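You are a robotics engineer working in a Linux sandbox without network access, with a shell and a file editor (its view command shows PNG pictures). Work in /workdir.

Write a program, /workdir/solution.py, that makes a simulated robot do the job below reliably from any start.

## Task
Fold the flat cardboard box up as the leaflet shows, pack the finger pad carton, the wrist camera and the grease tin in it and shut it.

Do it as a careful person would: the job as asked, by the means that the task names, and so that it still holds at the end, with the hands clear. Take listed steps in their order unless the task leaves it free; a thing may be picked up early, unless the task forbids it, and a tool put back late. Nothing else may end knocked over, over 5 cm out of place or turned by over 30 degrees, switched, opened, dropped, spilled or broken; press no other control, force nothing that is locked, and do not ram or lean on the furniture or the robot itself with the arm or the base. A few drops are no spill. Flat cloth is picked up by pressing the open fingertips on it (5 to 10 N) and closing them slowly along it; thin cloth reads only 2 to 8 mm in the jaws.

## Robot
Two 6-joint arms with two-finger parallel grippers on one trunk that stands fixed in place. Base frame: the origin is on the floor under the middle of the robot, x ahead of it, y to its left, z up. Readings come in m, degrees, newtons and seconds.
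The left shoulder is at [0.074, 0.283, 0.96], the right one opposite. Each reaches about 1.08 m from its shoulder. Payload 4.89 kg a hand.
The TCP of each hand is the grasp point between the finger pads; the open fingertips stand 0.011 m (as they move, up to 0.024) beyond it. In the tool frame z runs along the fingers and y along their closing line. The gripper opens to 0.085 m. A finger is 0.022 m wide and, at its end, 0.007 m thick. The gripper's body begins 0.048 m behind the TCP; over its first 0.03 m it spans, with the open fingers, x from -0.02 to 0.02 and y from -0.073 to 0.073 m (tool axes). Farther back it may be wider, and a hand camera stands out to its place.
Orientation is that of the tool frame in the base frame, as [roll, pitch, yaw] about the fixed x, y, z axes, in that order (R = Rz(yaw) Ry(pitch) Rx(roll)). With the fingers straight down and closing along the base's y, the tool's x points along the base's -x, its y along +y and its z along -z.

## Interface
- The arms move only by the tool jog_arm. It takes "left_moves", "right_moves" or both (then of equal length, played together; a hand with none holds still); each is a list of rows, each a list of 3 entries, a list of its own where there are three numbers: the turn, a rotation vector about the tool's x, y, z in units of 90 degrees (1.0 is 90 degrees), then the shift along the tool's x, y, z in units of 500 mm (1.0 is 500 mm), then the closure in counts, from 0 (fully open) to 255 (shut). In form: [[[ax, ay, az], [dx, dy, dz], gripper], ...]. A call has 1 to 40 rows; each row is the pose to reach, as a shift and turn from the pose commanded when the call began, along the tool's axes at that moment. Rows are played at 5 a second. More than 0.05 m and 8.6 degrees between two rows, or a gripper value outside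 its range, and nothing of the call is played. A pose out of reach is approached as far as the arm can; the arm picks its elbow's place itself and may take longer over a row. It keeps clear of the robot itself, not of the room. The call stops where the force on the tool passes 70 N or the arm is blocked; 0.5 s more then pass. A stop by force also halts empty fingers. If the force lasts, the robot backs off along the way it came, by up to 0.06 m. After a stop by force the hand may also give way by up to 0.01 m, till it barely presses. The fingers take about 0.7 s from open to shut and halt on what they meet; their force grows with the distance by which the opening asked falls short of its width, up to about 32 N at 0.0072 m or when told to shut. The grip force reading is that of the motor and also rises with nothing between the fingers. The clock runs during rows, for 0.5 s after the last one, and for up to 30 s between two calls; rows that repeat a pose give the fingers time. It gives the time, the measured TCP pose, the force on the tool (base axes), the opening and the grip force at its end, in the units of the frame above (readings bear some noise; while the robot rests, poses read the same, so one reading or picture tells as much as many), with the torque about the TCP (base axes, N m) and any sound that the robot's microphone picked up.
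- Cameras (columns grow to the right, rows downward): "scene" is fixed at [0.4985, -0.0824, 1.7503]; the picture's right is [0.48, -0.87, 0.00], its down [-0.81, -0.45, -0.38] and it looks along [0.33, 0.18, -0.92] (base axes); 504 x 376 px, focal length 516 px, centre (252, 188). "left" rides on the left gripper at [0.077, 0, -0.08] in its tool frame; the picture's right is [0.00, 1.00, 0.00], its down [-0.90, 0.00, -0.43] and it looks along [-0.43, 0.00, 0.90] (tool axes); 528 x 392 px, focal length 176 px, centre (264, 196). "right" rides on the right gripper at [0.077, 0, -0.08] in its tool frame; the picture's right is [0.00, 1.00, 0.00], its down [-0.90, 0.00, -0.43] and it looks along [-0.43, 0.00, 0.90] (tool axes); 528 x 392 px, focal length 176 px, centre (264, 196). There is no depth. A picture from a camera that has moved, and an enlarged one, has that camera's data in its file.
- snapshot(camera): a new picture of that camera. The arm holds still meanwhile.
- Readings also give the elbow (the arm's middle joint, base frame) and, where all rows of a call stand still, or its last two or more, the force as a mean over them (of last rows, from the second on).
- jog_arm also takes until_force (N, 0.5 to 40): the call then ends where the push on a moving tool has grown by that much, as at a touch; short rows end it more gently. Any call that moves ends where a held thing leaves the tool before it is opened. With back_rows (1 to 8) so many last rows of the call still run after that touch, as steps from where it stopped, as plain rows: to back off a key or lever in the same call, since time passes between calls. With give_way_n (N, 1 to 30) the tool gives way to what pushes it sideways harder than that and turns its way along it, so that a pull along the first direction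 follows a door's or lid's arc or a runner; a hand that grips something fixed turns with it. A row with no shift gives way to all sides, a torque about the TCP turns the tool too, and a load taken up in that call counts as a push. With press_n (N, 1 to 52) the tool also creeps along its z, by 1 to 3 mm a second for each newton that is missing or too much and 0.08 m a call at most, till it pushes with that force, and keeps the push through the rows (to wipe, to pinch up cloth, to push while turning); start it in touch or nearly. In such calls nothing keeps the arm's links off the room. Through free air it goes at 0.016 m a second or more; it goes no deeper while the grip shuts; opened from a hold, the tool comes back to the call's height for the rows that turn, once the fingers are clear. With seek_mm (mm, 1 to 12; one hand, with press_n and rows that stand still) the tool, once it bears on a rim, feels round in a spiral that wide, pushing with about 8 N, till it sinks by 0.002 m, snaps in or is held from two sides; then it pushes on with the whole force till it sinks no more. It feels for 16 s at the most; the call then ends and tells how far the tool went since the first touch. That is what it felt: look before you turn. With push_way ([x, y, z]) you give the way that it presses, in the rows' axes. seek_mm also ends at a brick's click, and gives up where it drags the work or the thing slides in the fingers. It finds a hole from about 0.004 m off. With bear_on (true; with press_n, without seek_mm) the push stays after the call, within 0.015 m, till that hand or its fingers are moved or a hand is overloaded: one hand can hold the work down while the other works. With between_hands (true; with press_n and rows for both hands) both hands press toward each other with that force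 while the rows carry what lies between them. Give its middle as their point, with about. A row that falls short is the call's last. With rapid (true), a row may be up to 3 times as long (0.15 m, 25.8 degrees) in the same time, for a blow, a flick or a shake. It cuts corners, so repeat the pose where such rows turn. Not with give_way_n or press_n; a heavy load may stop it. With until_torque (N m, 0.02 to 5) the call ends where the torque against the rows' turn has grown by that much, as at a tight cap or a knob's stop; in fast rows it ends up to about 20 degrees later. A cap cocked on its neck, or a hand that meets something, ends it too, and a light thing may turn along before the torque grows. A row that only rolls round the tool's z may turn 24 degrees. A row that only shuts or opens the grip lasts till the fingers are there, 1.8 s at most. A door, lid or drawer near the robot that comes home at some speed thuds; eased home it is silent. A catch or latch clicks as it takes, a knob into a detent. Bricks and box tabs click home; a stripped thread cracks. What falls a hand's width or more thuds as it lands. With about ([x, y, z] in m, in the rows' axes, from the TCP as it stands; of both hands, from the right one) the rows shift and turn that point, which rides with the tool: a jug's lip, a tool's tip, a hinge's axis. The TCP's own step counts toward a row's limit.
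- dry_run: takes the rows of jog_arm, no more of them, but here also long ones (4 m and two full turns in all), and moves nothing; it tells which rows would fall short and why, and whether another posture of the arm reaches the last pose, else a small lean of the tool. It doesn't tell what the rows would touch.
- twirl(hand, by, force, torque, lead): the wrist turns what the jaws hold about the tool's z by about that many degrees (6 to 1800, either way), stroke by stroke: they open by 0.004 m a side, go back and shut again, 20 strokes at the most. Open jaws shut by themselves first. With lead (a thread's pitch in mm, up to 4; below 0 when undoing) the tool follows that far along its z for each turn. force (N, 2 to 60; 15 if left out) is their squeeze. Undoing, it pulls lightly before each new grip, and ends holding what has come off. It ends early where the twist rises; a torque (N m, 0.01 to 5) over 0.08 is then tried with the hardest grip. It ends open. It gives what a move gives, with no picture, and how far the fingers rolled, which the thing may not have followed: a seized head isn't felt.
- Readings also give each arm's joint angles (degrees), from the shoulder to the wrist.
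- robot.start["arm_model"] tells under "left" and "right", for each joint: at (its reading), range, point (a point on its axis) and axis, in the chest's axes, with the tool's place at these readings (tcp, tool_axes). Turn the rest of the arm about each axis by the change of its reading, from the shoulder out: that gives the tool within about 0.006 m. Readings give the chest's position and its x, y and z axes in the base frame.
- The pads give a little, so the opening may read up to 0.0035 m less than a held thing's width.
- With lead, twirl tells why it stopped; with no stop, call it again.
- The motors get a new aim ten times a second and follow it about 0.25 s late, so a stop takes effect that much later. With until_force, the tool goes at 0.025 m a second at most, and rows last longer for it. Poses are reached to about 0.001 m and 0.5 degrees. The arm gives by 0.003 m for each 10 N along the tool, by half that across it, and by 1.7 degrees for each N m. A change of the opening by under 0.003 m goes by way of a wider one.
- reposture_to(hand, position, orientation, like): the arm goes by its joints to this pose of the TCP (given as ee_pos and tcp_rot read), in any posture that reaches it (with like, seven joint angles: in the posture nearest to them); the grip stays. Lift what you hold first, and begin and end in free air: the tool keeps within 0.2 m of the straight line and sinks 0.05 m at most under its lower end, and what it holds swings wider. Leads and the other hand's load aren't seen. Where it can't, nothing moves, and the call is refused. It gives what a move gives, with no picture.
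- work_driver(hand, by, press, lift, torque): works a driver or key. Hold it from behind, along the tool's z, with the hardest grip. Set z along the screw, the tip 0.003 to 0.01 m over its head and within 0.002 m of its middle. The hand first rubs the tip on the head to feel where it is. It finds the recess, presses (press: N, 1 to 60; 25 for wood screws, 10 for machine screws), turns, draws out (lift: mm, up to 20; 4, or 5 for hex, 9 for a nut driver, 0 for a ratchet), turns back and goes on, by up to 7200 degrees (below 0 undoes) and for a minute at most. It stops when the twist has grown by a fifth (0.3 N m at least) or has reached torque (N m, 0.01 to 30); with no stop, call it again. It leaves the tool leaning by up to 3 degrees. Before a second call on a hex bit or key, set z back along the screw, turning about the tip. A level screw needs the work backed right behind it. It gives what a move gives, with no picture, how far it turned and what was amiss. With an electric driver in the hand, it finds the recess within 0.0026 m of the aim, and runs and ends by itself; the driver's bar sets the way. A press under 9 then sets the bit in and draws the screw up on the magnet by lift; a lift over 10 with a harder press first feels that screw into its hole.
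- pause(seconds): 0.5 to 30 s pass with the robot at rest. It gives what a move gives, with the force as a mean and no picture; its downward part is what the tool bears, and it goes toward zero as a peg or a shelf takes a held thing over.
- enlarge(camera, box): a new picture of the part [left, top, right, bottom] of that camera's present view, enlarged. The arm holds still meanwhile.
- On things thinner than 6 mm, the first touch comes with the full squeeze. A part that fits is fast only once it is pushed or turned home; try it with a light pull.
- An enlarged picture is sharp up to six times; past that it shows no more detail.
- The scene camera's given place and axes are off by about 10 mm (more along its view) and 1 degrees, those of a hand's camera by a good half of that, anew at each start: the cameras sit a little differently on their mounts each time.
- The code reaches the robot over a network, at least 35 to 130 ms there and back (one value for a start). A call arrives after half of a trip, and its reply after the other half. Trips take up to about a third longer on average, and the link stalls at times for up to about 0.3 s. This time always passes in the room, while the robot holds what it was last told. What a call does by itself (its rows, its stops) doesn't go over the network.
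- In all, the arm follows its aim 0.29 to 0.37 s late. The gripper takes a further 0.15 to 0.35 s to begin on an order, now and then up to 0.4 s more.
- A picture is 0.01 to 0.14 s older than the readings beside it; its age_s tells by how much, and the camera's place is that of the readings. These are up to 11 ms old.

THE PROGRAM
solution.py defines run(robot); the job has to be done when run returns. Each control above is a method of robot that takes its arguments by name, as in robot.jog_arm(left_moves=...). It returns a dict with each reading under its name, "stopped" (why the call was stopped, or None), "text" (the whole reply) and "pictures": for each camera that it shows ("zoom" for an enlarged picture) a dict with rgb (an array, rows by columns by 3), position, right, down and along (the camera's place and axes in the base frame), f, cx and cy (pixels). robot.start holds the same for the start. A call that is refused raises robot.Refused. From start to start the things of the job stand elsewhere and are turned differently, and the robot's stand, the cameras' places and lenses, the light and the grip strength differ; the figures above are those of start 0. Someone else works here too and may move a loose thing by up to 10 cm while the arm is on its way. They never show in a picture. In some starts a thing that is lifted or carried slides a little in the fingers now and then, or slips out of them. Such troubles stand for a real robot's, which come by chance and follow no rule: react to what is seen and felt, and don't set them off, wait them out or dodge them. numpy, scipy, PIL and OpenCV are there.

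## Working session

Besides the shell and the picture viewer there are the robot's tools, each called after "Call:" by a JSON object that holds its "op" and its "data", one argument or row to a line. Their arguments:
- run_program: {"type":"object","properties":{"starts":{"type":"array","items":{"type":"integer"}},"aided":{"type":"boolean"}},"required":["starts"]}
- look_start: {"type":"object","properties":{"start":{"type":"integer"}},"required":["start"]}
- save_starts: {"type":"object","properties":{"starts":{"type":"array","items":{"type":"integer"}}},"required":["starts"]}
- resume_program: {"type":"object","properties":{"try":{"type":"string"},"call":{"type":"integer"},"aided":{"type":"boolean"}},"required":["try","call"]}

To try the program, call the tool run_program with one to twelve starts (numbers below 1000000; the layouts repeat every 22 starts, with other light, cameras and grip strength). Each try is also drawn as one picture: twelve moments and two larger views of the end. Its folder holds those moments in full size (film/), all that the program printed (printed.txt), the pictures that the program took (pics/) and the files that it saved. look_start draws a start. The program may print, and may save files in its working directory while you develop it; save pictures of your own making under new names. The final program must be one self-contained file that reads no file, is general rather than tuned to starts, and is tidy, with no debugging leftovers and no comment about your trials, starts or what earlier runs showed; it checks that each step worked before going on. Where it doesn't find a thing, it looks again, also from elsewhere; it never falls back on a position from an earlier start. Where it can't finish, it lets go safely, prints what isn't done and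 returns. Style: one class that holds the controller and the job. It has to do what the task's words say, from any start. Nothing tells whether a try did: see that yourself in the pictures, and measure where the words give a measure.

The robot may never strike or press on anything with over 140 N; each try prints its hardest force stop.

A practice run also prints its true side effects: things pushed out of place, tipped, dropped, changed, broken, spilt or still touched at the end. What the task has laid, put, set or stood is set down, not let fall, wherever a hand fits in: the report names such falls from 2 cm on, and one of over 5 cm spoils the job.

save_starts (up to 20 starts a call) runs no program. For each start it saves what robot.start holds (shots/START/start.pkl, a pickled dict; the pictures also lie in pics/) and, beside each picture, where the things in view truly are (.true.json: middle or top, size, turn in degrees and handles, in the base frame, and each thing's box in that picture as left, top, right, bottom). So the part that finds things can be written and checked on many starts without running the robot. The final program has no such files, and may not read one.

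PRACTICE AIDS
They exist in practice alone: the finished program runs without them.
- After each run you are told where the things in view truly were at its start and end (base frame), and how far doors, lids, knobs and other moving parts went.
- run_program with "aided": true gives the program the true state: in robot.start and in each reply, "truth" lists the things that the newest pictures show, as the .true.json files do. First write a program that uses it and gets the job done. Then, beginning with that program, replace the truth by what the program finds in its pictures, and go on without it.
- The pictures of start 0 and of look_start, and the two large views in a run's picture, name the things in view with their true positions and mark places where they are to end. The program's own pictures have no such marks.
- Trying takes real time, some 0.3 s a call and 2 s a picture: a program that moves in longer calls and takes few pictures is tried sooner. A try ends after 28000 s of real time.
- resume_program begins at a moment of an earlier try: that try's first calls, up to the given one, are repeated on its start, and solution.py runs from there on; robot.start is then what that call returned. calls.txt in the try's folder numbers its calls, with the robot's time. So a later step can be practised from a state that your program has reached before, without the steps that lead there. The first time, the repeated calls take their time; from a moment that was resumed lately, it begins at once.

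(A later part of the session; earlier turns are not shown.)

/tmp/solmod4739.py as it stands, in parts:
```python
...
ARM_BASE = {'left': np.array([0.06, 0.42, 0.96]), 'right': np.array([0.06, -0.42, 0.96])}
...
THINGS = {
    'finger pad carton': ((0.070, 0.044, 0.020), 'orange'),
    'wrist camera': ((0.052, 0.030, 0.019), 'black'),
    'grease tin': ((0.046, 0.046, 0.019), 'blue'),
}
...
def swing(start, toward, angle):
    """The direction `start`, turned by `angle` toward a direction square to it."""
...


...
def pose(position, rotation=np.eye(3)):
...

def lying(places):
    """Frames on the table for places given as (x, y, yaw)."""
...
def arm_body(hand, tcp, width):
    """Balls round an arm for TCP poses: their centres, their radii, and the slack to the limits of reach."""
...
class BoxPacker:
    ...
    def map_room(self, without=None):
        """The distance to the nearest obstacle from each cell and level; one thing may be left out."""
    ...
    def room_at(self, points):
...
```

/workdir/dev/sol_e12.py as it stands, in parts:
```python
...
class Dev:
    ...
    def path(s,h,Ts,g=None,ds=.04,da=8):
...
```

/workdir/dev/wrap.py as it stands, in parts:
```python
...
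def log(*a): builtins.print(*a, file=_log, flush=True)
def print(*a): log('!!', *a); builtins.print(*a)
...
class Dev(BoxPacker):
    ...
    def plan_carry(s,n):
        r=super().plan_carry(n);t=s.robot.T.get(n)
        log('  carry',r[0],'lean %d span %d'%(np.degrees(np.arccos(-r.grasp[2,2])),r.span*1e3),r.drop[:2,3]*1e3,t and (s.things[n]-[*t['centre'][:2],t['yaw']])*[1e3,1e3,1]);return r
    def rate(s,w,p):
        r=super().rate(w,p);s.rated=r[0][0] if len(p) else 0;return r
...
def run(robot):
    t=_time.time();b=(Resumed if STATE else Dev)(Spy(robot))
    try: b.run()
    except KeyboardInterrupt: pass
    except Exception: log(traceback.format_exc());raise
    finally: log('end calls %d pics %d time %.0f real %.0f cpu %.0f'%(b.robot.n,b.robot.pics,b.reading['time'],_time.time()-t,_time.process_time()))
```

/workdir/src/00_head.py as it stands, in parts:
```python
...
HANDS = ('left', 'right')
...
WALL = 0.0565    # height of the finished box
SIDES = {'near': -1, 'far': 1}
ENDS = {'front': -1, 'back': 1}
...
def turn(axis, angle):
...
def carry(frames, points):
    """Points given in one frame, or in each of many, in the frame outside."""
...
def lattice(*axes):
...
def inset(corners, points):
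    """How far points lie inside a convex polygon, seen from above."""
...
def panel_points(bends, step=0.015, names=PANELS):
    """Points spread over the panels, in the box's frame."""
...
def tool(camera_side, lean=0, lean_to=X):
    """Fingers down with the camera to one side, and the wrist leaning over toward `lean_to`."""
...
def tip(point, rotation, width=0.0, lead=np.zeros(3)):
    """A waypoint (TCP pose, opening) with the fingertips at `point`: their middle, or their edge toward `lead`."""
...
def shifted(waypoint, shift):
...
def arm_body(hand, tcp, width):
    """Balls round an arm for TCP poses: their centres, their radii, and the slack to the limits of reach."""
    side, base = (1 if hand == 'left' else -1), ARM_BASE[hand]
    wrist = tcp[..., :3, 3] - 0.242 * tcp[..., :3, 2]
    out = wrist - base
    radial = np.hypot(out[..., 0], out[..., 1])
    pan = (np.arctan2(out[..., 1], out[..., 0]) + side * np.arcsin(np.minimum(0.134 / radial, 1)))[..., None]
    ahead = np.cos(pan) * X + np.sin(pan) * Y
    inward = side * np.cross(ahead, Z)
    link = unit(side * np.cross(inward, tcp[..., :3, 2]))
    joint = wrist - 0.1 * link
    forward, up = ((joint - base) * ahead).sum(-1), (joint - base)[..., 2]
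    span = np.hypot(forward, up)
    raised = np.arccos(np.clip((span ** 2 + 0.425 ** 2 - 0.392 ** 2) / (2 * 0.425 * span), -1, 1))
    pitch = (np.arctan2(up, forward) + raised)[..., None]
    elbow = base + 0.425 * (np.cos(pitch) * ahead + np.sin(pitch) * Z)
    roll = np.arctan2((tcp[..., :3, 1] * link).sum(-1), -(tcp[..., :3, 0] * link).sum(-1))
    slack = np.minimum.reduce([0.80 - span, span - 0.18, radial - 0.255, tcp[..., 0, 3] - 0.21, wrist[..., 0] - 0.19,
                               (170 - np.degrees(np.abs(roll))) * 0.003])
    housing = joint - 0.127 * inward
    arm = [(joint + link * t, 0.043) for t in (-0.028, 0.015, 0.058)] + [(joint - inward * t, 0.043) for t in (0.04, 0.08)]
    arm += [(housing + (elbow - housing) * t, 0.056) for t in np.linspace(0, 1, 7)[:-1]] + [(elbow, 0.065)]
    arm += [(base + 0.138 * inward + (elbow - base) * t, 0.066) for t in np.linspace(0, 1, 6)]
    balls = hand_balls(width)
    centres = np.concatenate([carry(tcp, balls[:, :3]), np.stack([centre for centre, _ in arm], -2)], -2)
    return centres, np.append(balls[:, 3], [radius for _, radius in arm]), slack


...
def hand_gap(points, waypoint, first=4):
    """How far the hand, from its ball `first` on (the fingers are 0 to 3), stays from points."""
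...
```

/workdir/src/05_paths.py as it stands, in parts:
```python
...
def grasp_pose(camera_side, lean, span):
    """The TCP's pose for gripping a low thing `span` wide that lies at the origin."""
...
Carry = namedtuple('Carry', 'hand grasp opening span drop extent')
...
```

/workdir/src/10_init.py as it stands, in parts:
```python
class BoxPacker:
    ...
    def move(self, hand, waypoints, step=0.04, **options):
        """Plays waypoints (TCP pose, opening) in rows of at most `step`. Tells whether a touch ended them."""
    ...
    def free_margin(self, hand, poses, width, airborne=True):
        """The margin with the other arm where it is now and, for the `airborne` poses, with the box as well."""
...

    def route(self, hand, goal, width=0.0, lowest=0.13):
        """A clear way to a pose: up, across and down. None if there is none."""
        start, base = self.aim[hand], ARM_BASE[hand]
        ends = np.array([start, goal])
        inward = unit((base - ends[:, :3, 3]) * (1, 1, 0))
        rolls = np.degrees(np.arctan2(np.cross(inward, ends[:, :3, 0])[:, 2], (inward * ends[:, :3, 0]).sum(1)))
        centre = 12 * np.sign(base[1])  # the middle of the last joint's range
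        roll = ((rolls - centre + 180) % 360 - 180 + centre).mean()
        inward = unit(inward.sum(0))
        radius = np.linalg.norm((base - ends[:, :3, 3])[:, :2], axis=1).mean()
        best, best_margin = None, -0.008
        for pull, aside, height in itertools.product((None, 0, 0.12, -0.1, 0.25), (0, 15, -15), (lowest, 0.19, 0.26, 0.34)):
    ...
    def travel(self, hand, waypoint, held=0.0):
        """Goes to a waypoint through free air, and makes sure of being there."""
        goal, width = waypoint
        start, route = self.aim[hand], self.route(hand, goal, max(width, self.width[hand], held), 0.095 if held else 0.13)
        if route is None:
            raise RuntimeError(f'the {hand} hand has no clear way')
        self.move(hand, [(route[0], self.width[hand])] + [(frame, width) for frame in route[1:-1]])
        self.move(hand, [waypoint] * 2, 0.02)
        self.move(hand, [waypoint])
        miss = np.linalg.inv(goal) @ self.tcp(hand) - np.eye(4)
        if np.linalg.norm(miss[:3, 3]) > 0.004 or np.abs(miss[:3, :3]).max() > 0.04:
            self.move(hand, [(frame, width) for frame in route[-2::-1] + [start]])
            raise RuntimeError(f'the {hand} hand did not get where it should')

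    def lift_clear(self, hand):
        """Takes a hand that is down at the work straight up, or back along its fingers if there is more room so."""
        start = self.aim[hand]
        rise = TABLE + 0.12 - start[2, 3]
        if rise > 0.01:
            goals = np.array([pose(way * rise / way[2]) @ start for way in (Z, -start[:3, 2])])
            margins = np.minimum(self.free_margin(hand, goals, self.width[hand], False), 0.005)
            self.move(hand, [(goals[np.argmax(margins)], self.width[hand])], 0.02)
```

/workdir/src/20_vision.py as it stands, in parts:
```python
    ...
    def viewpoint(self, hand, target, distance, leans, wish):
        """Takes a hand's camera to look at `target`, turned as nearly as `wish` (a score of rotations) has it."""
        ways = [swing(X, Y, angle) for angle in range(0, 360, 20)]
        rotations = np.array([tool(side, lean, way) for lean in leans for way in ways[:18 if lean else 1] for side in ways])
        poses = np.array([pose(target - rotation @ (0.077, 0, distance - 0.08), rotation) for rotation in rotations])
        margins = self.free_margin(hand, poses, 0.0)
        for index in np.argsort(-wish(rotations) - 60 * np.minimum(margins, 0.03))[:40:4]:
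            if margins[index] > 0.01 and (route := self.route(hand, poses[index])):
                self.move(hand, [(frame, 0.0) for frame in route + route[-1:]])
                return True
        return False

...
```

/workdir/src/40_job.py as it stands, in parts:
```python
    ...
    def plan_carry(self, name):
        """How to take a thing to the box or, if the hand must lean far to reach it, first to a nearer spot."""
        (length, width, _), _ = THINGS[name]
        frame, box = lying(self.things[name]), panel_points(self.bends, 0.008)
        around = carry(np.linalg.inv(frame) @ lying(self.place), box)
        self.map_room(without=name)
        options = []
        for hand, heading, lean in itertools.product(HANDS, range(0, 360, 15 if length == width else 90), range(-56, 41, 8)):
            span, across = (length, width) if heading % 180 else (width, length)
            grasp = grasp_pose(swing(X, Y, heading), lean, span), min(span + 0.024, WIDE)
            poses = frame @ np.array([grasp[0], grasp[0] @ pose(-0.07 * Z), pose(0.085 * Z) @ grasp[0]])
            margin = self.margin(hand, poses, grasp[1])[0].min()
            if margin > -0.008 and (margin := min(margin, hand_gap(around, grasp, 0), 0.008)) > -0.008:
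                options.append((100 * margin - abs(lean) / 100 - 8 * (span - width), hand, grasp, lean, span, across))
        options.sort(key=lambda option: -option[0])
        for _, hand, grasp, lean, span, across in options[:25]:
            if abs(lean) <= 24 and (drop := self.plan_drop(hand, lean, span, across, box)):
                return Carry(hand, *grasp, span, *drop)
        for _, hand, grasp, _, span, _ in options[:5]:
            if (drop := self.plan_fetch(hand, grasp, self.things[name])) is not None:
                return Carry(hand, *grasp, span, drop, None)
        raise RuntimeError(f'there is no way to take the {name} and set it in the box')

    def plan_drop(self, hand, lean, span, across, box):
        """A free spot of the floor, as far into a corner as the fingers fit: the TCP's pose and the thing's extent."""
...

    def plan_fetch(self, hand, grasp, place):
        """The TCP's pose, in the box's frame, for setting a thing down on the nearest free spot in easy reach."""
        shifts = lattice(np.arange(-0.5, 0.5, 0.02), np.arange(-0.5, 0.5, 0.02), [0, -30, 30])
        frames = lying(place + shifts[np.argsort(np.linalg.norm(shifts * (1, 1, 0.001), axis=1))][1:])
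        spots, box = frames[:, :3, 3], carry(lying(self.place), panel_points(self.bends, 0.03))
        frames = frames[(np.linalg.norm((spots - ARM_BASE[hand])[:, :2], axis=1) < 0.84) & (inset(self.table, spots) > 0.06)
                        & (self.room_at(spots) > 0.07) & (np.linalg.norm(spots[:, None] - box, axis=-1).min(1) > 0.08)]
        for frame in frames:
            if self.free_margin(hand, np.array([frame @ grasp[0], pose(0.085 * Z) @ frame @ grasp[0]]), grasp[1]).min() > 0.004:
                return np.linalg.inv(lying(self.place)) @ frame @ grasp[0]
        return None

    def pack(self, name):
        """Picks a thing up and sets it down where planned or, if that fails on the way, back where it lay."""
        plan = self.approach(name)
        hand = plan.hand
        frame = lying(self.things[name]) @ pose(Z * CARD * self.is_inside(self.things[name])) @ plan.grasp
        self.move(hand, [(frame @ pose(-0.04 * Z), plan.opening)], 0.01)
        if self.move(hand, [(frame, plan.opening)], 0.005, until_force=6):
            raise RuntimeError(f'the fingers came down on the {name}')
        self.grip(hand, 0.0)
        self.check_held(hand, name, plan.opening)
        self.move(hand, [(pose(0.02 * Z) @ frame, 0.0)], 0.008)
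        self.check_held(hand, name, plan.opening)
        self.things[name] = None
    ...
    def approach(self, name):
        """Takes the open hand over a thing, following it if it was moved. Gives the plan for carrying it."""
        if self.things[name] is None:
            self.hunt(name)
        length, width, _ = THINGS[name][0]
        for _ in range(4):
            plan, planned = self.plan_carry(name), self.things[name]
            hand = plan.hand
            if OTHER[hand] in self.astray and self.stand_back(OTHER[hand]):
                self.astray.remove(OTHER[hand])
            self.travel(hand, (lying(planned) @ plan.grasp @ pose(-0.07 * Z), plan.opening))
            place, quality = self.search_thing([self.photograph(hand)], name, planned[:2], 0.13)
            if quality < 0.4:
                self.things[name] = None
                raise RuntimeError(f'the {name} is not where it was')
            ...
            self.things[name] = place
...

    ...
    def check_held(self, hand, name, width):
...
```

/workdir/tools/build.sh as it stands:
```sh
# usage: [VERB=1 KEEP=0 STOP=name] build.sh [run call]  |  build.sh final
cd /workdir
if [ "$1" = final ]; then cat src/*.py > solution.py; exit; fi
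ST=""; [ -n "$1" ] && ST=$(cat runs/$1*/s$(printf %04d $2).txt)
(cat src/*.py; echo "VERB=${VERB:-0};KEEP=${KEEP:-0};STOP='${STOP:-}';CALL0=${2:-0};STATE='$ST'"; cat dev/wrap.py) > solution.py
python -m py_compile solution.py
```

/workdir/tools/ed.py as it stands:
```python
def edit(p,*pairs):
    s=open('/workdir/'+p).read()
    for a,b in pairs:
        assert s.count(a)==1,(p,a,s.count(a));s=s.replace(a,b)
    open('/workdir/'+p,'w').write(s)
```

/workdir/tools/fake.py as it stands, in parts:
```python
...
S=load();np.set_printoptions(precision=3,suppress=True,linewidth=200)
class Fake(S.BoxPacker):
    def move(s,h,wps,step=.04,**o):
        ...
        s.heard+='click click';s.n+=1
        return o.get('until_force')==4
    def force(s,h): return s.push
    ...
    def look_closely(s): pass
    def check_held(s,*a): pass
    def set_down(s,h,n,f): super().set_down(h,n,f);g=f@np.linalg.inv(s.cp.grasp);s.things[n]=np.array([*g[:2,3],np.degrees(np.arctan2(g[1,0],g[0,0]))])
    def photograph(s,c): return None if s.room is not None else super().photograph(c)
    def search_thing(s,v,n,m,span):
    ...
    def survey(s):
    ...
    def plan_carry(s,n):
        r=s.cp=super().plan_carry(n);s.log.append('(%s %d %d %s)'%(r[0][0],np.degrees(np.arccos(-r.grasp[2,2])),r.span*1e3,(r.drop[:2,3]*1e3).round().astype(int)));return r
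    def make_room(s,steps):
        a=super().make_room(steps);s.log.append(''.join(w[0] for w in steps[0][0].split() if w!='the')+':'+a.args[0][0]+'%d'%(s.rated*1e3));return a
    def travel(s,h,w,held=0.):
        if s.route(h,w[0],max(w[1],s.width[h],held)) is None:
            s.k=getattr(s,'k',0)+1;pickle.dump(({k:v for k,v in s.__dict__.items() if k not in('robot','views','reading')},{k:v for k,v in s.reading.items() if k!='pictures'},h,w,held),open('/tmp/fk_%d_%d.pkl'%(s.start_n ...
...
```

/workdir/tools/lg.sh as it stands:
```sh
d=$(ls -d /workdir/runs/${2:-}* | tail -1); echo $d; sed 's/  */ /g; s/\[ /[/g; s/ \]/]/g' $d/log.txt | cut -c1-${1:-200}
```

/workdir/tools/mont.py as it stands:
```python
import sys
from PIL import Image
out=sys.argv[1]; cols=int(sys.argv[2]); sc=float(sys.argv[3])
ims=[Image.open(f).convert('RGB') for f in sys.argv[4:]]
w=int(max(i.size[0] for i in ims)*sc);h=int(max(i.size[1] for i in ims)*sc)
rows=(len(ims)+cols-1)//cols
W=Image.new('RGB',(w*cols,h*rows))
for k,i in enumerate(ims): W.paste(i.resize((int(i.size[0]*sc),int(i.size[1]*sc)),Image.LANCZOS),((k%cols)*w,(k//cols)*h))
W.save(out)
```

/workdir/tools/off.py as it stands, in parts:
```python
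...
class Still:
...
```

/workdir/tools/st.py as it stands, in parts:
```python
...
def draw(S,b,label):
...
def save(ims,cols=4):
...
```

```bash
cd /workdir && cat > /tmp/p.py <<'EOF'
import sys;sys.path.insert(0,'tools')
from fake import *
import itertools
from st import draw,save
ims=[]
for n,name in((2,'wrist camera'),(4,'finger pad carton')):
    b=Fake(Still(n));b.log=[];b.start_n=n;b.n=0;b.worst=np.ones(2);b.survey();b.map_room(without=name);p=b.things[name];ims.append(draw(S,b,str(n)))
    print(n,p,[np.linalg.norm(S.ARM_BASE[h][:2]-p[:2]).round(3) for h in S.HANDS]);O=[]
    for h,hd,l in itertools.product(S.HANDS,range(0,360,90),range(-64,49,8)):
        L,W,_=S.THINGS[name][0];sp=L if hd%180 else W;g=S.lying(p)@S.grasp_pose(S.swing(S.X,S.Y,hd),l,sp)
        c,r,sl=S.arm_body(h,np.array([g,g@S.pose(-.07*S.Z),S.pose(.085*S.Z)@g]),min(sp+.024,.085));R=(b.room_at(c)-r).min(0);ot=(c[...,2]-r)[...,6:].min()-.735
        O.append((min(sl.min(),R.min(),ot).round(3),h,hd,l,(sl*1e3).round(),round(R.min()*1e3),R.argmin(),round(ot*1e3)))
    for o in sorted(O,key=lambda o:-o[0])[:4]: print(*o)
save(ims,2)
EOF
python /tmp/p.py; python tools/mont.py /tmp/a.png 3 1 /tmp/a.png shots/2/pics/*scene.png shots/4/pics/*scene.png
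```

```text
2 [  1.078  -0.177 -80.625] [np.float64(1.18), np.float64(1.046)]
-0.009 right 270 40 [ 5. 53.  8.] -9 9 20
-0.015 right 270 32 [-15.  23. -15.] 9 9 37
-0.017 right 270 48 [19. 76. 26.] -17 9 3
-0.02 right 90 -32 [-20. -20. -20.] 34 7 65
4 [  1.03   -0.046 -54.375] [np.float64(1.076), np.float64(1.04)]
-0.028 right 90 -32 [-13.  24. -13.] -28 12 61
-0.028 right 270 32 [-13.  24. -13.] -28 12 34
-0.03 right 90 -64 [10. 13. 10.] -30 8 -24
-0.035 right 90 -56 [19. 23. 19.] -35 12 17
```

View /tmp/a.png

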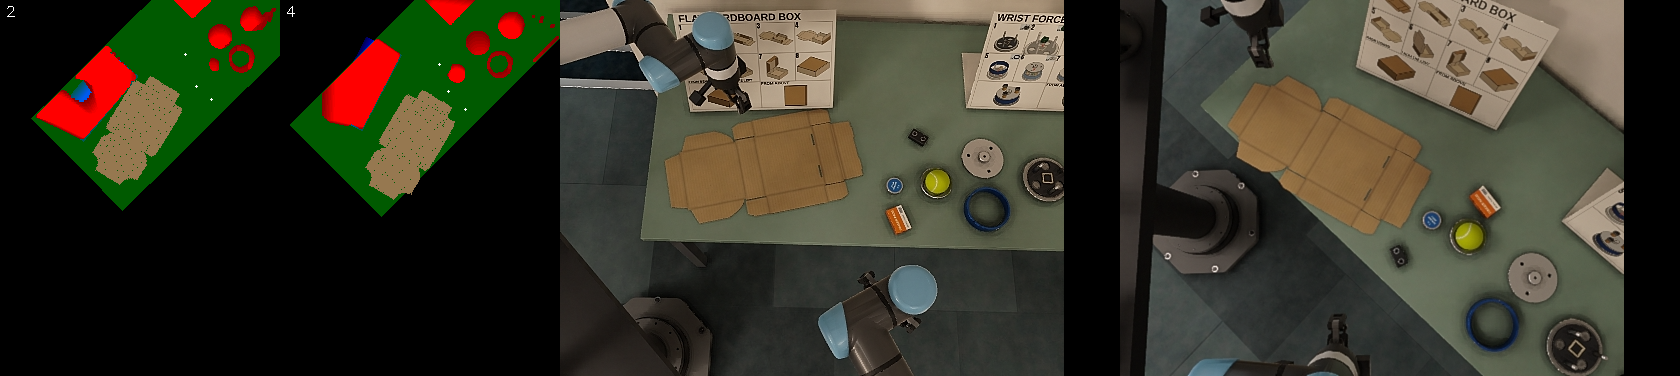

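```bash
cd /workdir && python - <<'EOF'
import sys,re;sys.path.insert(0,'tools')
from ed import edit
edit('src/00_head.py',("0.80 - span","0.803 - span"))
edit('src/10_init.py',
("""    def route(self, hand, goal, width=0.0, lowest=0.13):
        \"\"\"A clear way to a pose: up, across and down. None if there is none.\"\"\"
        start, base = self.aim[hand], ARM_BASE[hand]
""","""    def route(self, hand, start, goal, width=0.0, lowest=0.13):
        \"\"\"A clear way from one pose to another: up, across and down. None if there is none.\"\"\"
        base = ARM_BASE[hand]
"""),
("""        start, route = self.aim[hand], self.route(hand, goal, max(width, self.width[hand], held), 0.095 if held else 0.13)
""","""        start = self.aim[hand]
        route = self.route(hand, start, goal, max(width, self.width[hand], held), CARRY_HEIGHT if held else 0.13)
"""))
edit('src/00_head.py',("SIDES = {","CARRY_HEIGHT = 0.095\nSIDES = {"))
edit('src/20_vision.py',("self.route(hand, poses[index])","self.route(hand, self.aim[hand], poses[index])"))
edit('tools/fake.py',("s.route(h,w[0],","s.route(h,s.aim[h],w[0],"),("r=s.cp=super().plan_carry(n);","r=s.cp=super().plan_carry(n)\n        if r is None: s.log.append('DRAG');return r\n        "),
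("    def check_held(s,*a): pass","    def check_held(s,*a): pass\n    def plan_drag(s,n):\n        r=super().plan_drag(n);s.log.append('(%s %d %s)'%(r[0][0],np.degrees(np.arccos(-r[1][0][2,2])),(r[2]*1e3).round()));return r"))
edit('dev/wrap.py',("r=super().plan_carry(n);t=","r=super().plan_carry(n)\n        if r is None: log('  drag');return r\n        t="))
edit('src/40_job.py',
("""        \"\"\"How to take a thing to the box or, if the hand must lean far to reach it, first to a nearer spot.\"\"\"""",
"""        \"\"\"How to take a thing to the box or, if the hand must lean far to reach it, first to a nearer spot.

        None if no hand can grip it where it lies.\"\"\""""),
("range(-56, 41, 8)","range(-48, 41, 8)"),
("if margin > -0.008 and (margin := min(margin, hand_gap(around, grasp, 0), 0.008)) > -0.008:","if margin > -0.004 and (margin := min(margin, hand_gap(around, grasp, 0), 0.008)) > -0.006:"),
("""        for _, hand, grasp, lean, span, across in options[:25]:
            if abs(lean) <= 24 and (drop := self.plan_drop(hand, lean, span, across, box)):
                return Carry(hand, *grasp, span, *drop)
        for _, hand, grasp, _, span, _ in options[:5]:
            if (drop := self.plan_fetch(hand, grasp, self.things[name])) is not None:
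                return Carry(hand, *grasp, span, drop, None)
        raise RuntimeError(f'there is no way to take the {name} and set it in the box')
""","""        for direct in (True, False):
            for _, hand, grasp, lean, span, across in [option for option in options if abs(option[3]) <= 24 or not direct][:8]:
                drop = self.plan_drop(hand, lean, span, across, box) if direct else self.plan_fetch(hand, grasp, name)
                if drop and self.route(hand, pose(0.02 * Z) @ frame @ grasp[0], pose(0.08 * Z) @ lying(self.place) @ drop[0],
                                       span, CARRY_HEIGHT):
                    return Carry(hand, *grasp, span, *drop)
        return None
"""),
("def plan_fetch(self, hand, grasp, place):","def plan_fetch(self, hand, grasp, name):"),
("frames = lying(place + shifts","frames = lying(self.things[name] + shifts"),
("""                return np.linalg.inv(lying(self.place)) @ frame @ grasp[0]
        return None
""","""                return np.linalg.inv(lying(self.place)) @ frame @ grasp[0], None
        return None

    def plan_drag(self, name):
        \"\"\"A hand, its waypoint on a thing's top, and a clear shift that brings the thing nearer and into the open.\"\"\"
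        length, width, height = THINGS[name][0]
        frame, box = lying(self.things[name]), carry(lying(self.place), panel_points(self.bends, 0.02))
        outline = carry(frame, lattice(np.linspace(-0.5, 0.5, 5) * length, np.linspace(-0.5, 0.5, 4) * width, [0.005]))
        shifts = np.array([swing(X, Y, angle) * far for angle in range(0, 360, 15) for far in (0.04, 0.07, 0.1, 0.14, 0.18)])
        swept = outline + shifts[:, None, None] * np.linspace(0.2, 1, 9)[:, None, None]
        shifts = shifts[(self.room_at(swept).min((1, 2)) > 0.004) & (inset(self.table, swept).min((1, 2)) > 0.01)
                        & (np.linalg.norm(swept[:, -1, :, None] - box, axis=-1).min((1, 2)) > 0.025)]
        goals = frame[:3, 3] + shifts
        reach = np.min([np.linalg.norm(goals - base, axis=1) for base in ARM_BASE.values()], axis=0)
        ways = [swing(X, Y, angle) for angle in range(0, 360, 15)]
        poses = np.array([tip(frame[:3, 3] + height * Z, tool(turn(Z, angle) @ way, lean, way), lead=-way * lean)[0]
                          for lean in range(0, 57, 8) for way in ways for angle in (90, -90, 135, -135, 0)])
        for shift in shifts[np.argsort(np.maximum(reach, 0.9) - np.minimum(self.room_at(goals), 0.09))[:12]]:
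            for hand in HANDS:
                margins = np.min([self.free_margin(hand, pose(offset) @ poses, 0.0)
                                  for offset in (0.06 * Z, 0 * Z, shift / 2, shift)], axis=0)
                if margins.max() > 0:
                    return hand, (poses[np.argmax(np.minimum(margins, 0.008))], 0.0), shift
        raise RuntimeError(f'no hand can get at the {name}')

    def drag(self, name):
        \"\"\"Draws a thing that cannot be gripped where it lies to a better spot, with the fingertips on its top.\"\"\"
        hand, waypoint, shift = self.plan_drag(name)
        self.travel(hand, shifted(waypoint, 0.04 * Z))
        place, quality = self.search_thing([self.photograph(hand)], name, self.things[name][:2], 0.05)
        if quality < 0.3 or np.linalg.norm((place - self.things[name])[:2]) > 0.012:
            raise RuntimeError(f'the {name} is not where it was')
        if not self.move(hand, [shifted(waypoint, -0.012 * Z)], 0.003, until_force=2):
            raise RuntimeError(f'the fingers did not find the {name}')
        start = self.aim[hand]
        self.move(hand, [(start, 0.0)] * 4 + [(pose(shift) @ start, 0.0)], 0.008, press_n=5, push_way=(-start[2, :3]).tolist())
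        self.move(hand, [(pose(0.04 * Z) @ self.aim[hand], 0.0)], 0.01)
        self.things[name] = place + shift
"""),
("""        plan = self.approach(name)
        hand = plan.hand
""","""        if (plan := self.approach(name)) is None:
            return self.drag(name)
        hand = plan.hand
"""),
("""            plan, planned = self.plan_carry(name), self.things[name]
            hand = plan.hand
""","""            if (plan := self.plan_carry(name)) is None:
                return None
            hand, planned = plan.hand, self.things[name]
"""),
("Gives the plan for carrying it.","Gives the plan for carrying it, if any."))
edit('tools/fake.py',("return o.get('until_force')==4","return o.get('until_force') in(2,4)"))
EOF
export OMP_NUM_THREADS=1 OPENBLAS_NUM_THREADS=1; timeout 570 python tools/fake.py 2 3 4 6 10 11 > /tmp/o1 2>&1 & timeout 570 python tools/fake.py 12 14 15 16 18 > /tmp/o2 2>&1; wait; cat > tools/fs.sh <<'EOF'
cat /tmp/o1 /tmp/o2 | sed 's/  */ /g; s/\[ /[/g; s/:[lrfwg]1[78]//g; s/ffs fnfe fffe fnbe ffbe sns sfs/../; s/rfw fnw ffw ff rl/../'
EOF
sh tools/fs.sh
```

```text
2 fns [slide l [-14 -6 -8]] .. .. pfpc (r 0 44 [-40 36]) pwc DRAG (r 39 [-174. 47. 0.]) pwc (r 0 30 [48 44]) pgt (r 0 46 [48 -28]) sl 313 45s
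3 fns [slide l [-10 -2 -8]] ffs fnfe fffe:l16 fnbe ffbe sns sfs .. pfpc (r 31 44 [-67 -244]) pfpc (r 0 44 [-40 36]) pwc (r 0 30 [48 44]) pgt DRAG (r 48 [-174. -47. -0.]) pgt (r 0 46 [48 -28]) sl ![-20. 46.] 330 53s
4 fns [slide l [-6 -2 -16]] .. .. pfpc DRAG (r 39 [-156. 90. 0.]) ![-17. 217.] pfpc (l 8 44 [-40 34]) pwc (r 0 30 [48 44]) pgt (r 8 46 [46 -28]) sl 312 44s
6 fns [slide l [-8 -4 -8]] .. .. pfpc (r 0 44 [-40 36]) pwc (r 0 30 [48 44]) pgt (r 8 46 [50 -28]) sl 305 57s
10 fns .. rfw fnw [slide l [0 0 8]] ffw ff rl pfpc (r 0 44 [-40 36]) pwc (r 0 30 [48 44]) pgt (r 23 46 [41 -28]) sl 304 48s
11 fns [slide l [-6 -6 -16]] ffs:l13 fnfe fffe fnbe ffbe sns sfs rfw fnw ffw [slide l [2 0 -8]] ff rl pfpc (l 15 44 [-40 41]) pwc (l 0 30 [48 44]) pgt (l 0 46 [48 -28]) sl 313 50s
12 fns [slide l [-10 -4 0]] .. .. pfpc (r 15 44 [-40 31]) pwc (r 8 30 [50 44]) pgt (r 15 46 [52 -28]) sl 303 52s
14 fns [slide l [-4 -8 -8]] .. .. pfpc (l 8 44 [-40 38]) pwc (l 23 30 [56 44]) pgt (l 15 46 [44 -28]) sl 303 50s
15 fns ffs:l3 fnfe fffe fnbe ffbe:l13 sns sfs rfw fnw ffw:l9 ff rl pfpc (r 0 44 [-40 36]) pwc (l 0 30 [48 44]) pgt (r 0 46 [48 -28]) sl 296 38s
16 fns [slide l [-6 -2 0]] .. .. pfpc (r 0 44 [-40 36]) pwc (r 0 30 [48 44]) pgt (r 0 46 [48 -28]) sl 305 53s
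18 fns:r15 [slide l [-8 -8 -16]] .. .. pfpc (l 0 44 [-40 36]) pwc (r 0 30 [-48 -36]) pgt (l 39 46 [193 -140]) pgt (l 0 46 [48 36]) sl 322 54s
```

```bash
cd /workdir && python - <<'EOF'
import sys;sys.path.insert(0,'tools')
from ed import edit
edit('dev/wrap.py',("real %.0f cpu %.0f'%(","real %.0f cpu %.0f mem %d'%("),("_time.process_time()))","_time.process_time(),__import__('resource').getrusage(0).ru_maxrss/1e3))"))
EOF
VERB=1 KEEP=2 sh tools/build.sh; df -h /workdir | tail -1
```

```text
/dev/vda        252G  2.0G   80G   3% /
```

Call:
{"op": "run_program", "data": {
  "starts": [4,13,0],
  "aided": true
}}

```text
start 4: the program ran to its end; ended at 1131 s after 477 calls; force stops 0; side effects: none; picture: runs/032_start4/film.png
truly, at the start (base frame, m): flat cardboard box middle [0.686, 0.061, 0.741], turned 59.0 degrees; finger pad carton middle [1.03, -0.056, 0.75], turned 124.0 degrees; flat cardboard box inside top [0.685, 0.062, 0.743], turned 59.0 degrees; wrist camera middle [0.802, -0.185, 0.749], turned 112.0 degrees; grease tin middle [0.891, -0.098, 0.749], turned -49.0 degrees; flat cardboard box right lid wing middle [0.55, 0.27, 0.741], turned to 0.0 degrees (shut 90.0, open 0.0); flat cardboard box lid middle [0.497, 0.176, 0.741], turned to 0.0 degrees (shut 90.0, open 0.0); flat cardboard box right back ear middle [0.651, 0.22, 0.741], turned to 0.0 degrees (shut 90.0, open 0.0); flat cardboard box lid flap middle [0.409, 0.229, 0.741], turned to 0.0 degrees (shut 90.0, open 0.0); flat cardboard box back wall middle [0.589, 0.12, 0.741], turned to -0.0 degrees (shut 90.0, open 0.0); flat cardboard box left lid wing middle [0.438, 0.086, 0.741], turned to 0.0 degrees (shut 90.0, open 0.0); flat cardboard box right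 side middle [0.748, 0.162, 0.741], turned to 0.0 degrees (shut 90.0, open 0.0); flat cardboard box left back ear middle [0.529, 0.019, 0.741], turned to 0.0 degrees (shut 90.0, open 0.0); flat cardboard box left front ear middle [0.721, -0.098, 0.741], turned to -0.0 degrees (shut 90.0, open 0.0); flat cardboard box left side middle [0.625, -0.04, 0.741], turned to 0.0 degrees (shut 90.0, open 0.0); flat cardboard box right front ear middle [0.844, 0.104, 0.741], turned to -0.0 degrees (shut 90.0, open 0.0)
truly, at the end (base frame, m): flat cardboard box left lid wing middle [0.591, -0.023, 0.773], turned to 89.2 degrees (shut 90.0, open 0.0); flat cardboard box left side middle [0.591, -0.028, 0.768], turned to 89.3 degrees (shut 90.0, open 0.0); flat cardboard box lid middle [0.643, 0.048, 0.794], turned to 92.7 degrees (shut 90.0, open 0.0); flat cardboard box back wall middle [0.58, 0.098, 0.768], turned to 87.6 degrees (shut 90.0, open 0.0); flat cardboard box wall top middle [0.714, -0.009, 0.795], turned to 77.7 degrees (shut 90.0, open 0.0); flat cardboard box right lid wing middle [0.7, 0.114, 0.773], turned to 89.2 degrees (shut 90.0, open 0.0); flat cardboard box lid flap middle [0.707, -0.003, 0.771], turned to 87.1 degrees (shut 90.0, open 0.0); flat cardboard box inner wall middle [0.711, -0.006, 0.77], turned to 101.4 degrees (shut 90.0, open 0.0); flat cardboard box right side middle [0.706, 0.115, 0.768], turned to 89.3 degrees (shut 90.0, open 0.0); flat cardboard box front wall middle [0.716, -0.011, 0.768], turned to 89.6 degrees (shut 90.0, open 0.0)
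truly, parts that move: flat cardboard box right lid wing turns from 90 (shut) to 0 (open) degrees: 0 at the start, 0 to 172 on the way, 89.2 at the end; flat cardboard box lid turns from 90 (shut) to 0 (open) degrees: 0 at the start, -0.4 to 92.7 on the way, 92.7 at the end; flat cardboard box right back ear turns from 90 (shut) to 0 (open) degrees: 0 at the start, -40.2 to 132.7 on the way, 89.8 at the end; flat cardboard box lid flap turns from 90 (shut) to 0 (open) degrees: 0 at the start, 0 to 112.7 on the way, 87.1 at the end; flat cardboard box back wall turns from 90 (shut) to 0 (open) degrees: -0 at the start, -1.6 to 90.5 on the way, 87.6 at the end; flat cardboard box left lid wing turns from 90 (shut) to 0 (open) degrees: 0 at the start, -0.3 to 171.7 on the way, 89.2 at the end; flat cardboard box right side turns from 90 (shut) to 0 (open) degrees: 0 at the start, 0 to 151.1 on the way, 89.3 at the end; flat cardboard box left back ear turns from 90 (shut) to 0 (open) degrees: 0 at the start, -65.8 to 130.1 on the way, 89.8 at the end
The box is folded, packed and shut.

start 13: the program ran to its end; ended at 1431 s after 624 calls; force stops 1, the hardest at 70 N; side effects: none; picture: runs/032_start13/film.png
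truly, at the start (base frame, m): flat cardboard box middle [0.503, -0.334, 0.741], turned 12.0 degrees; finger pad carton middle [0.575, -0.713, 0.75], turned -136.0 degrees; flat cardboard box inside top [0.503, -0.332, 0.743], turned 12.0 degrees; wrist camera middle [0.572, -0.586, 0.749], turned 101.0 degrees; grease tin middle [0.449, -0.6, 0.749], turned 10.0 degrees; flat cardboard box right lid wing middle [0.559, -0.091, 0.741], turned to 0.0 degrees (shut 90.0, open 0.0); flat cardboard box lid middle [0.455, -0.118, 0.741], turned to 0.0 degrees (shut 90.0, open 0.0); flat cardboard box lid flap middle [0.433, -0.017, 0.741], turned to 0.0 degrees (shut 90.0, open 0.0); flat cardboard box right back ear middle [0.594, -0.199, 0.741], turned to 0.0 degrees (shut 90.0, open 0.0); flat cardboard box back wall middle [0.478, -0.223, 0.741], turned to -0.0 degrees (shut 90.0, open 0.0); tennis ball middle [0.459, -0.72, 0.777], turned -83.0 degrees; housing ring middle [0.42, -0.875, 0.755], turned -90.0 degrees; flat cardboard box left lid wing middle [0.349, -0.138, 0.741], turned to 0.0 degrees (shut 90.0, open 0.0); odds dish middle [0.459, -0.72, 0.753], turned -83.0 degrees; flat cardboard box right side middle [0.618, -0.309, 0.741], turned to 0.0 degrees (shut 90.0, open 0.0); flat cardboard box left back ear middle [0.363, -0.25, 0.741], turned to 0.0 degrees (shut 90.0, open 0.0)
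truly, at the end (base frame, m): flat cardboard box wall top middle [0.467, -0.322, 0.795], turned to 77.6 degrees (shut 90.0, open 0.0); flat cardboard box front wall middle [0.468, -0.325, 0.768], turned to 89.6 degrees (shut 90.0, open 0.0); flat cardboard box inner wall middle [0.467, -0.318, 0.77], turned to 101.4 degrees (shut 90.0, open 0.0); flat cardboard box lid flap middle [0.466, -0.314, 0.771], turned to 87.0 degrees (shut 90.0, open 0.0); flat cardboard box left lid wing middle [0.368, -0.249, 0.773], turned to 88.7 degrees (shut 90.0, open 0.0); flat cardboard box lid middle [0.454, -0.232, 0.794], turned to 92.7 degrees (shut 90.0, open 0.0); flat cardboard box left side middle [0.364, -0.253, 0.768], turned to 89.3 degrees (shut 90.0, open 0.0); flat cardboard box back wall middle [0.442, -0.153, 0.768], turned to 87.6 degrees (shut 90.0, open 0.0); tennis ball middle [0.459, -0.72, 0.777], turned -83.0 degrees; flat cardboard box right side middle [0.546, -0.226, 0.768], turned to 89.3 degrees (shut 90.0, open 0.0); odds dish middle [0.459, -0.72, 0.753], turned -83.0 degrees
truly, parts that move: flat cardboard box right lid wing turns from 90 (shut) to 0 (open) degrees: 0 at the start, 0 to 171.8 on the way, 89.2 at the end; flat cardboard box lid turns from 90 (shut) to 0 (open) degrees: 0 at the start, -0.9 to 92.7 on the way, 92.7 at the end; flat cardboard box lid flap turns from 90 (shut) to 0 (open) degrees: 0 at the start, 0 to 110.4 on the way, 87 at the end; flat cardboard box right back ear turns from 90 (shut) to 0 (open) degrees: 0 at the start, -30.9 to 133.9 on the way, 89.7 at the end; flat cardboard box back wall turns from 90 (shut) to 0 (open) degrees: -0 at the start, -2 to 90.5 on the way, 87.6 at the end; flat cardboard box left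 lid wing turns from 90 (shut) to 0 (open) degrees: 0 at the start, 0 to 171.9 on the way, 88.7 at the end; flat cardboard box right side turns from 90 (shut) to 0 (open) degrees: 0 at the start, 0 to 148.5 on the way, 89.3 at the end; flat cardboard box left back ear turns from 90 (shut) to 0 (open) degrees: 0 at the start, -42 to 132.8 on the way, 89.7 at the end
rolling the front wall: the edge slipped off the finger
shutting the lid: stopped in row 8 (right hand): the force on the tool passed its limit at 70 N (the readings are from after the stop); the commanded pose is now the measured one
The box is folded, packed and shut.

start 0: the program ran to its end; ended at 1109 s after 484 calls; force stops 0; side effects: none; picture: runs/032_start0/film.png
truly, at the start (base frame, m): flat cardboard box middle [0.761, 0.127, 0.741], turned 29.0 degrees; finger pad carton middle [1.01, 0.1, 0.75], turned 165.0 degrees; flat cardboard box inside top [0.761, 0.128, 0.743], turned 29.0 degrees; wrist camera middle [1.053, -0.234, 0.749], turned -40.0 degrees; grease tin middle [0.874, -0.104, 0.749], turned -3.0 degrees; flat cardboard box lid middle [0.653, 0.32, 0.741], turned to 0.0 degrees (shut 90.0, open 0.0); flat cardboard box lid flap middle [0.602, 0.41, 0.741], turned to 0.0 degrees (shut 90.0, open 0.0); flat cardboard box left lid wing middle [0.557, 0.27, 0.741], turned to 0.0 degrees (shut 90.0, open 0.0); flat cardboard box right lid wing middle [0.745, 0.376, 0.741], turned to 0.0 degrees (shut 90.0, open 0.0); flat cardboard box back wall middle [0.706, 0.226, 0.741], turned to -0.0 degrees (shut 90.0, open 0.0); flat cardboard box left back ear middle [0.603, 0.167, 0.741], turned to 0.0 degrees (shut 90.0, open 0.0); flat cardboard box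 right back ear middle [0.809, 0.283, 0.741], turned to 0.0 degrees (shut 90.0, open 0.0); flat cardboard box left front ear middle [0.714, -0.029, 0.741], turned to -0.0 degrees (shut 90.0, open 0.0); flat cardboard box left side middle [0.659, 0.069, 0.741], turned to 0.0 degrees (shut 90.0, open 0.0); flat cardboard box inner wall middle [0.846, -0.023, 0.741], turned to -0.0 degrees (shut 90.0, open 0.0); flat cardboard box right side middle [0.864, 0.185, 0.741], turned to 0.0 degrees (shut 90.0, open 0.0)
truly, at the end (base frame, m): flat cardboard box left lid wing middle [0.612, 0.089, 0.773], turned to 88.0 degrees (shut 90.0, open 0.0); flat cardboard box left side middle [0.61, 0.084, 0.768], turned to 89.4 degrees (shut 90.0, open 0.0); flat cardboard box wall top middle [0.729, 0.049, 0.795], turned to 77.6 degrees (shut 90.0, open 0.0); flat cardboard box lid middle [0.689, 0.13, 0.794], turned to 92.9 degrees (shut 90.0, open 0.0); flat cardboard box back wall middle [0.654, 0.203, 0.768], turned to 87.7 degrees (shut 90.0, open 0.0); flat cardboard box lid flap middle [0.725, 0.056, 0.771], turned to 86.9 degrees (shut 90.0, open 0.0); flat cardboard box inner wall middle [0.727, 0.052, 0.77], turned to 101.4 degrees (shut 90.0, open 0.0); flat cardboard box front wall middle [0.73, 0.046, 0.768], turned to 89.6 degrees (shut 90.0, open 0.0); flat cardboard box right side middle [0.775, 0.164, 0.768], turned to 89.4 degrees (shut 90.0, open 0.0)
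truly, parts that move: flat cardboard box lid turns from 90 (shut) to 0 (open) degrees: 0 at the start, -0.9 to 92.9 on the way, 92.9 at the end; flat cardboard box lid flap turns from 90 (shut) to 0 (open) degrees: 0 at the start, 0 to 112.2 on the way, 86.9 at the end; flat cardboard box left lid wing turns from 90 (shut) to 0 (open) degrees: 0 at the start, 0 to 167.5 on the way, 88 at the end; flat cardboard box right lid wing turns from 90 (shut) to 0 (open) degrees: 0 at the start, 0 to 172 on the way, 89.3 at the end; flat cardboard box back wall turns from 90 (shut) to 0 (open) degrees: -0 at the start, -2 to 90.5 on the way, 87.7 at the end; flat cardboard box left back ear turns from 90 (shut) to 0 (open) degrees: 0 at the start, -53 to 132.7 on the way, 89.8 at the end; flat cardboard box right back ear turns from 90 (shut) to 0 (open) degrees: 0 at the start, -36.2 to 133.9 on the way, 89.8 at the end; flat cardboard box left front ear turns from 90 (shut) to 0 (open) degrees: -0 at the start, -53 to 133.3 on the way, 89.6 at the end
The box is folded, packed and shut.
```

```bash
cd /workdir; for s in 4 13 0; do tail -1 runs/032_start$s/log.txt; stat -c '%y' runs/032_start$s/{solution.py,log.txt} | cut -c12-19; done; sh tools/lg.sh 150 032_start13 | grep -v "^ close 0.[789]\|^ close 1\|^ hold\|^ way .* 1[78]"
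```

```text
end calls 477 pics 124 time 1131 real 2108 cpu 178 mem 465
21:03:39
21:38:51
end calls 624 pics 160 time 1431 real 2486 cpu 234 mem 474
21:03:39
21:45:09
end calls 484 pics 123 time 1109 real 1931 cpu 180 mem 512
21:03:40
21:35:54
/workdir/runs/032_start13
 look #8 0.78 [4. 0.8 0.5] 
survey 0.98 [503.3 -334. 12.5] {'finger pad carton': True, 'wrist camera': True, 'grease tin': False}
folding the near side #26 t=75
 slide left [-40. 140. 8.]
 look #43 0.99 [0.3 -0.1 0.1] 
 way left 11
 f#57 l [-154.9 0.6 -0.] [-13.9 0.2 2.9] 
 f#58 l [-132.1 -0.1 42.2] [-11.6 1.2 8.7] 
 look #68 0.97 [0.1 -0.2 0.1] nfe=-33(-32) ns=82(83) nbe=-33(-32) 
folding the far side #68 t=195
 f#82 l [154.3 0.1 -0.] [10.9 -1.8 1.4] 
 f#83 l [132.6 0.2 41.8] [8.6 0.1 5.8] 
 look #93 0.96 [0.6 -0.3 0.] fbe=-25(-25) 
folding the near front ear #93 t=255
 look #114 0.97 [0.6 -0.3 0.] nfe=84(91) 
folding the far front ear #114 t=301
 look #135 0.99 [0.7 -0.2 0.2] 
folding the near back ear #135 t=349
 look #156 0.98 [0.7 -0.1 0.2] ns=72(71) nbe=82(69) 
folding the far back ear #156 t=396
 look #177 0.98 [0.5 -0.2 0.1] fbe=83(82) 
squaring the near side #177 t=440
 look #196 0.98 [0.7 -0.3 0.1] ns=82(81) 
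folding the near back ear #196 t=479
 look #217 0.98 [0.6 -0.3 0.1] ns=72(72) nbe=86(74) 
squaring the near side #217 t=528
 look #236 0.98 [0.5 0.3 0.5] ns=82(82) 
squaring the far side #236 t=564
 look #255 0.99 [0.5 0.1 0.2] 
rolling the front wall #255 t=610
 f#269 r [0.7 -208.6 0.4] [0.2 -19.2 0.1] 
!! rolling the front wall: the edge slipped off the finger
 look #278 0.98 [0.9 -0.4 0.2] iw=33(34) 
folding the near back ear #278 t=656
 look #299 0.98 [0.9 -0.2 0.1] ns=72(72) nbe=88(74) 
squaring the near side #299 t=703
 look #318 0.98 [0.8 -0.2 0.1] ns=82(82) 
rolling the front wall #318 t=741
 f#331 r [-49.6 -71.1 39.3] [2. 9.4 12.7] 
 f#332 r [-49.7 -69.3 33.7] [-0.2 1.6 19.8] 
 f#333 r [-49.5 -71.4 28.4] [0.5 8.2 17.] 
 f#334 r [-49.5 -74.4 22.8] [1.4 12.2 11.5] 
 f#335 r [-49.8 -80.5 20.1] [1.8 3.5 1.7] 
 f#336 r [-49.8 -82.8 19.7] [4.2 2.7 0.6] 
 f#337 r [-50.5 -82.6 22.1] [-0.3 1.7 2.6] 
 #338 ['stopped in row 3 (right hand): the held thing left the tool; the commanded pose is now the']
 #339 ['stopped in row 1 (right hand): the held thing left the tool; the commanded pose is now the']
 #347 ['heard: click, click']
 look #356 0.99 [0.7 0.8 0.1] wt=79(90) nfe=90(90) fw=90(90) iw=100(90) ns=89(90) 
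folding the near wing #356 t=821
 f#370 r [-142.4 236.6 -1.1] [-11.6 -3. 3.6] 
 f#371 r [-124.4 236.7 34.5] [-12.6 0. 9.9] 
 look #381 0.99 [0.5 1. 0.1] nw=90(90) 
folding the far wing #381 t=881
 f#395 l [141.6 237.1 0.1] [8.4 -0.9 1.2] 
 f#396 l [141.6 237.1 0.2] [9.1 -0.6 -0.1] 
 f#397 l [123.7 236.9 35.3] [9.3 0.5 5.] 
 look #407 0.98 [0.4 1.1 0.1] fw=90(90) 
folding the flap #407 t=943
 f#421 l [0.1 357.1 -0.1] [-0.4 12.9 6.3] 
 f#422 l [0.9 337.2 32.3] [-0.3 6.2 2.5] 
 look #432 0.98 [0.5 1. 0.1] flap=56(60) 
raising the lid #432 t=1002
 slide left [-40. 60. -8.]
 #441 ['stopped in row 3 (left hand): the held thing left the tool; the commanded pose is now the ']
 look #447 0.98 [0.6 1.3 0.] 
 slide left [-20. 20. 0.]
 #455 ['stopped in row 9 (left hand): the held thing left the tool; the commanded pose is now the ']
 look #462 0.95 [0. 1.2 0.1] 
 way left 7
 f#474 l [0.3 301. 20.5] [-1.6 -1.3 5.3] 
 f#476 l [1.2 203. 189.8] [-2.3 2.1 1.5] 
 look #484 0.97 [0.6 1. 0.2] flap=46(48) lid=13(14) bw=22(21) 
packing the finger pad carton #484 t=1124
 carry right lean 0 span 70 [-48. 28.] [-2.7 2.8 181.]
 look #507 0.96 [0.6 0.9 0.2] 
packing the wrist camera #507 t=1168
 carry right lean 0 span 30 [48. 44.] [1. -0.5 -174.1]
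 look #530 0.96 [0.6 1. 0.1] fbe=80(82) 
packing the grease tin #530 t=1208
 carry right lean 0 span 46 [48. -28.] None
 look #557 0.95 [0.6 1.1 0.2] 
shutting the lid #557 t=1268
 #568 ['stops so far: 1, the hardest at 70 N', 'stopped in row 8 (right hand): the force on the tool passed its limit at 70 N (the reading']
!! shutting the lid: stopped in row 8 (right hand): the force on the tool passed its limit at 70 N (the readings are from after the stop); the command
 #569 ['stops so far: 1, the hardest at 70 N']
 #570 ['stops so far: 1, the hardest at 70 N']
 #571 ['stops so far: 1, the hardest at 70 N']
 #572 ['stops so far: 1, the hardest at 70 N']
 look #575 0.96 [0.5 1.2 0.3] bw=12(9) 
raising the lid #575 t=1302
 way left -7
 #576 ['stops so far: 1, the hardest at 70 N']
 #577 ['stops so far: 1, the hardest at 70 N']
 #578 ['stops so far: 1, the hardest at 70 N']
 #579 ['stops so far: 1, the hardest at 70 N']
 #580 ['stops so far: 1, the hardest at 70 N']
 #581 ['stops so far: 1, the hardest at 70 N']
 #582 ['stops so far: 1, the hardest at 70 N']
 #583 ['stops so far: 1, the hardest at 70 N']
 close 0.69 [2. 1.7 0.5] moved [1.4 0.7 0.2]
 #586 ['stops so far: 1, the hardest at 70 N']
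 f#586 l [0.7 301.2 19.6] [1.1 -3.2 0.8] 
 #587 ['stops so far: 1, the hardest at 70 N']
 #588 ['stops so far: 1, the hardest at 70 N']
 f#588 l [0.6 201.9 189.6] [2.7 -1.7 -2.7] 
 #589 ['stops so far: 1, the hardest at 70 N']
 #590 ['stops so far: 1, the hardest at 70 N']
 #591 ['stops so far: 1, the hardest at 70 N']
 #592 ['stops so far: 1, the hardest at 70 N']
 #593 ['stops so far: 1, the hardest at 70 N']
 look #596 0.95 [0.5 0.9 0.1] bw=32(31) fbe=83(82) 
shutting the lid #596 t=1355
 #597 ['stops so far: 1, the hardest at 70 N']
 #598 ['stops so far: 1, the hardest at 70 N']
 #599 ['stops so far: 1, the hardest at 70 N']
 #600 ['stops so far: 1, the hardest at 70 N']
 #601 ['stops so far: 1, the hardest at 70 N']
 #602 ['stops so far: 1, the hardest at 70 N']
 #603 ['stops so far: 1, the hardest at 70 N']
 #604 ['stops so far: 1, the hardest at 70 N']
 #607 ['stops so far: 1, the hardest at 70 N']
 #608 ['stops so far: 1, the hardest at 70 N']
 #609 ['stops so far: 1, the hardest at 70 N']
 #610 ['stops so far: 1, the hardest at 70 N']
 #611 ['stops so far: 1, the hardest at 70 N']
 #612 ['stops so far: 1, the hardest at 70 N']
 f#612 r [1.3 -100.6 32.2] [-0.9 -3. 0.2] 
 #613 ['stops so far: 1, the hardest at 70 N']
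 #614 ['stops so far: 1, the hardest at 70 N']
 #615 ['stops so far: 1, the hardest at 70 N']
 f#615 l [0.1 49. 55.6] [-0.5 1.7 3.6] 
 #616 ['stops so far: 1, the hardest at 70 N']
 #617 ['stops so far: 1, the hardest at 70 N']
 #618 ['stops so far: 1, the hardest at 70 N']
 #619 ['stops so far: 1, the hardest at 70 N']
 #620 ['stops so far: 1, the hardest at 70 N']
 #621 ['stops so far: 1, the hardest at 70 N']
 look #624 0.97 [0.7 1. -0.] wt=78(90) iw=101(90) flap=87(90) lid=93(90) bw=88(89) nbe=90(66) fbe=90(82) fs=89(90) 
!! The box is folded, packed and shut.
end calls 624 pics 160 time 1431 real 2486 cpu 234 mem 474
```

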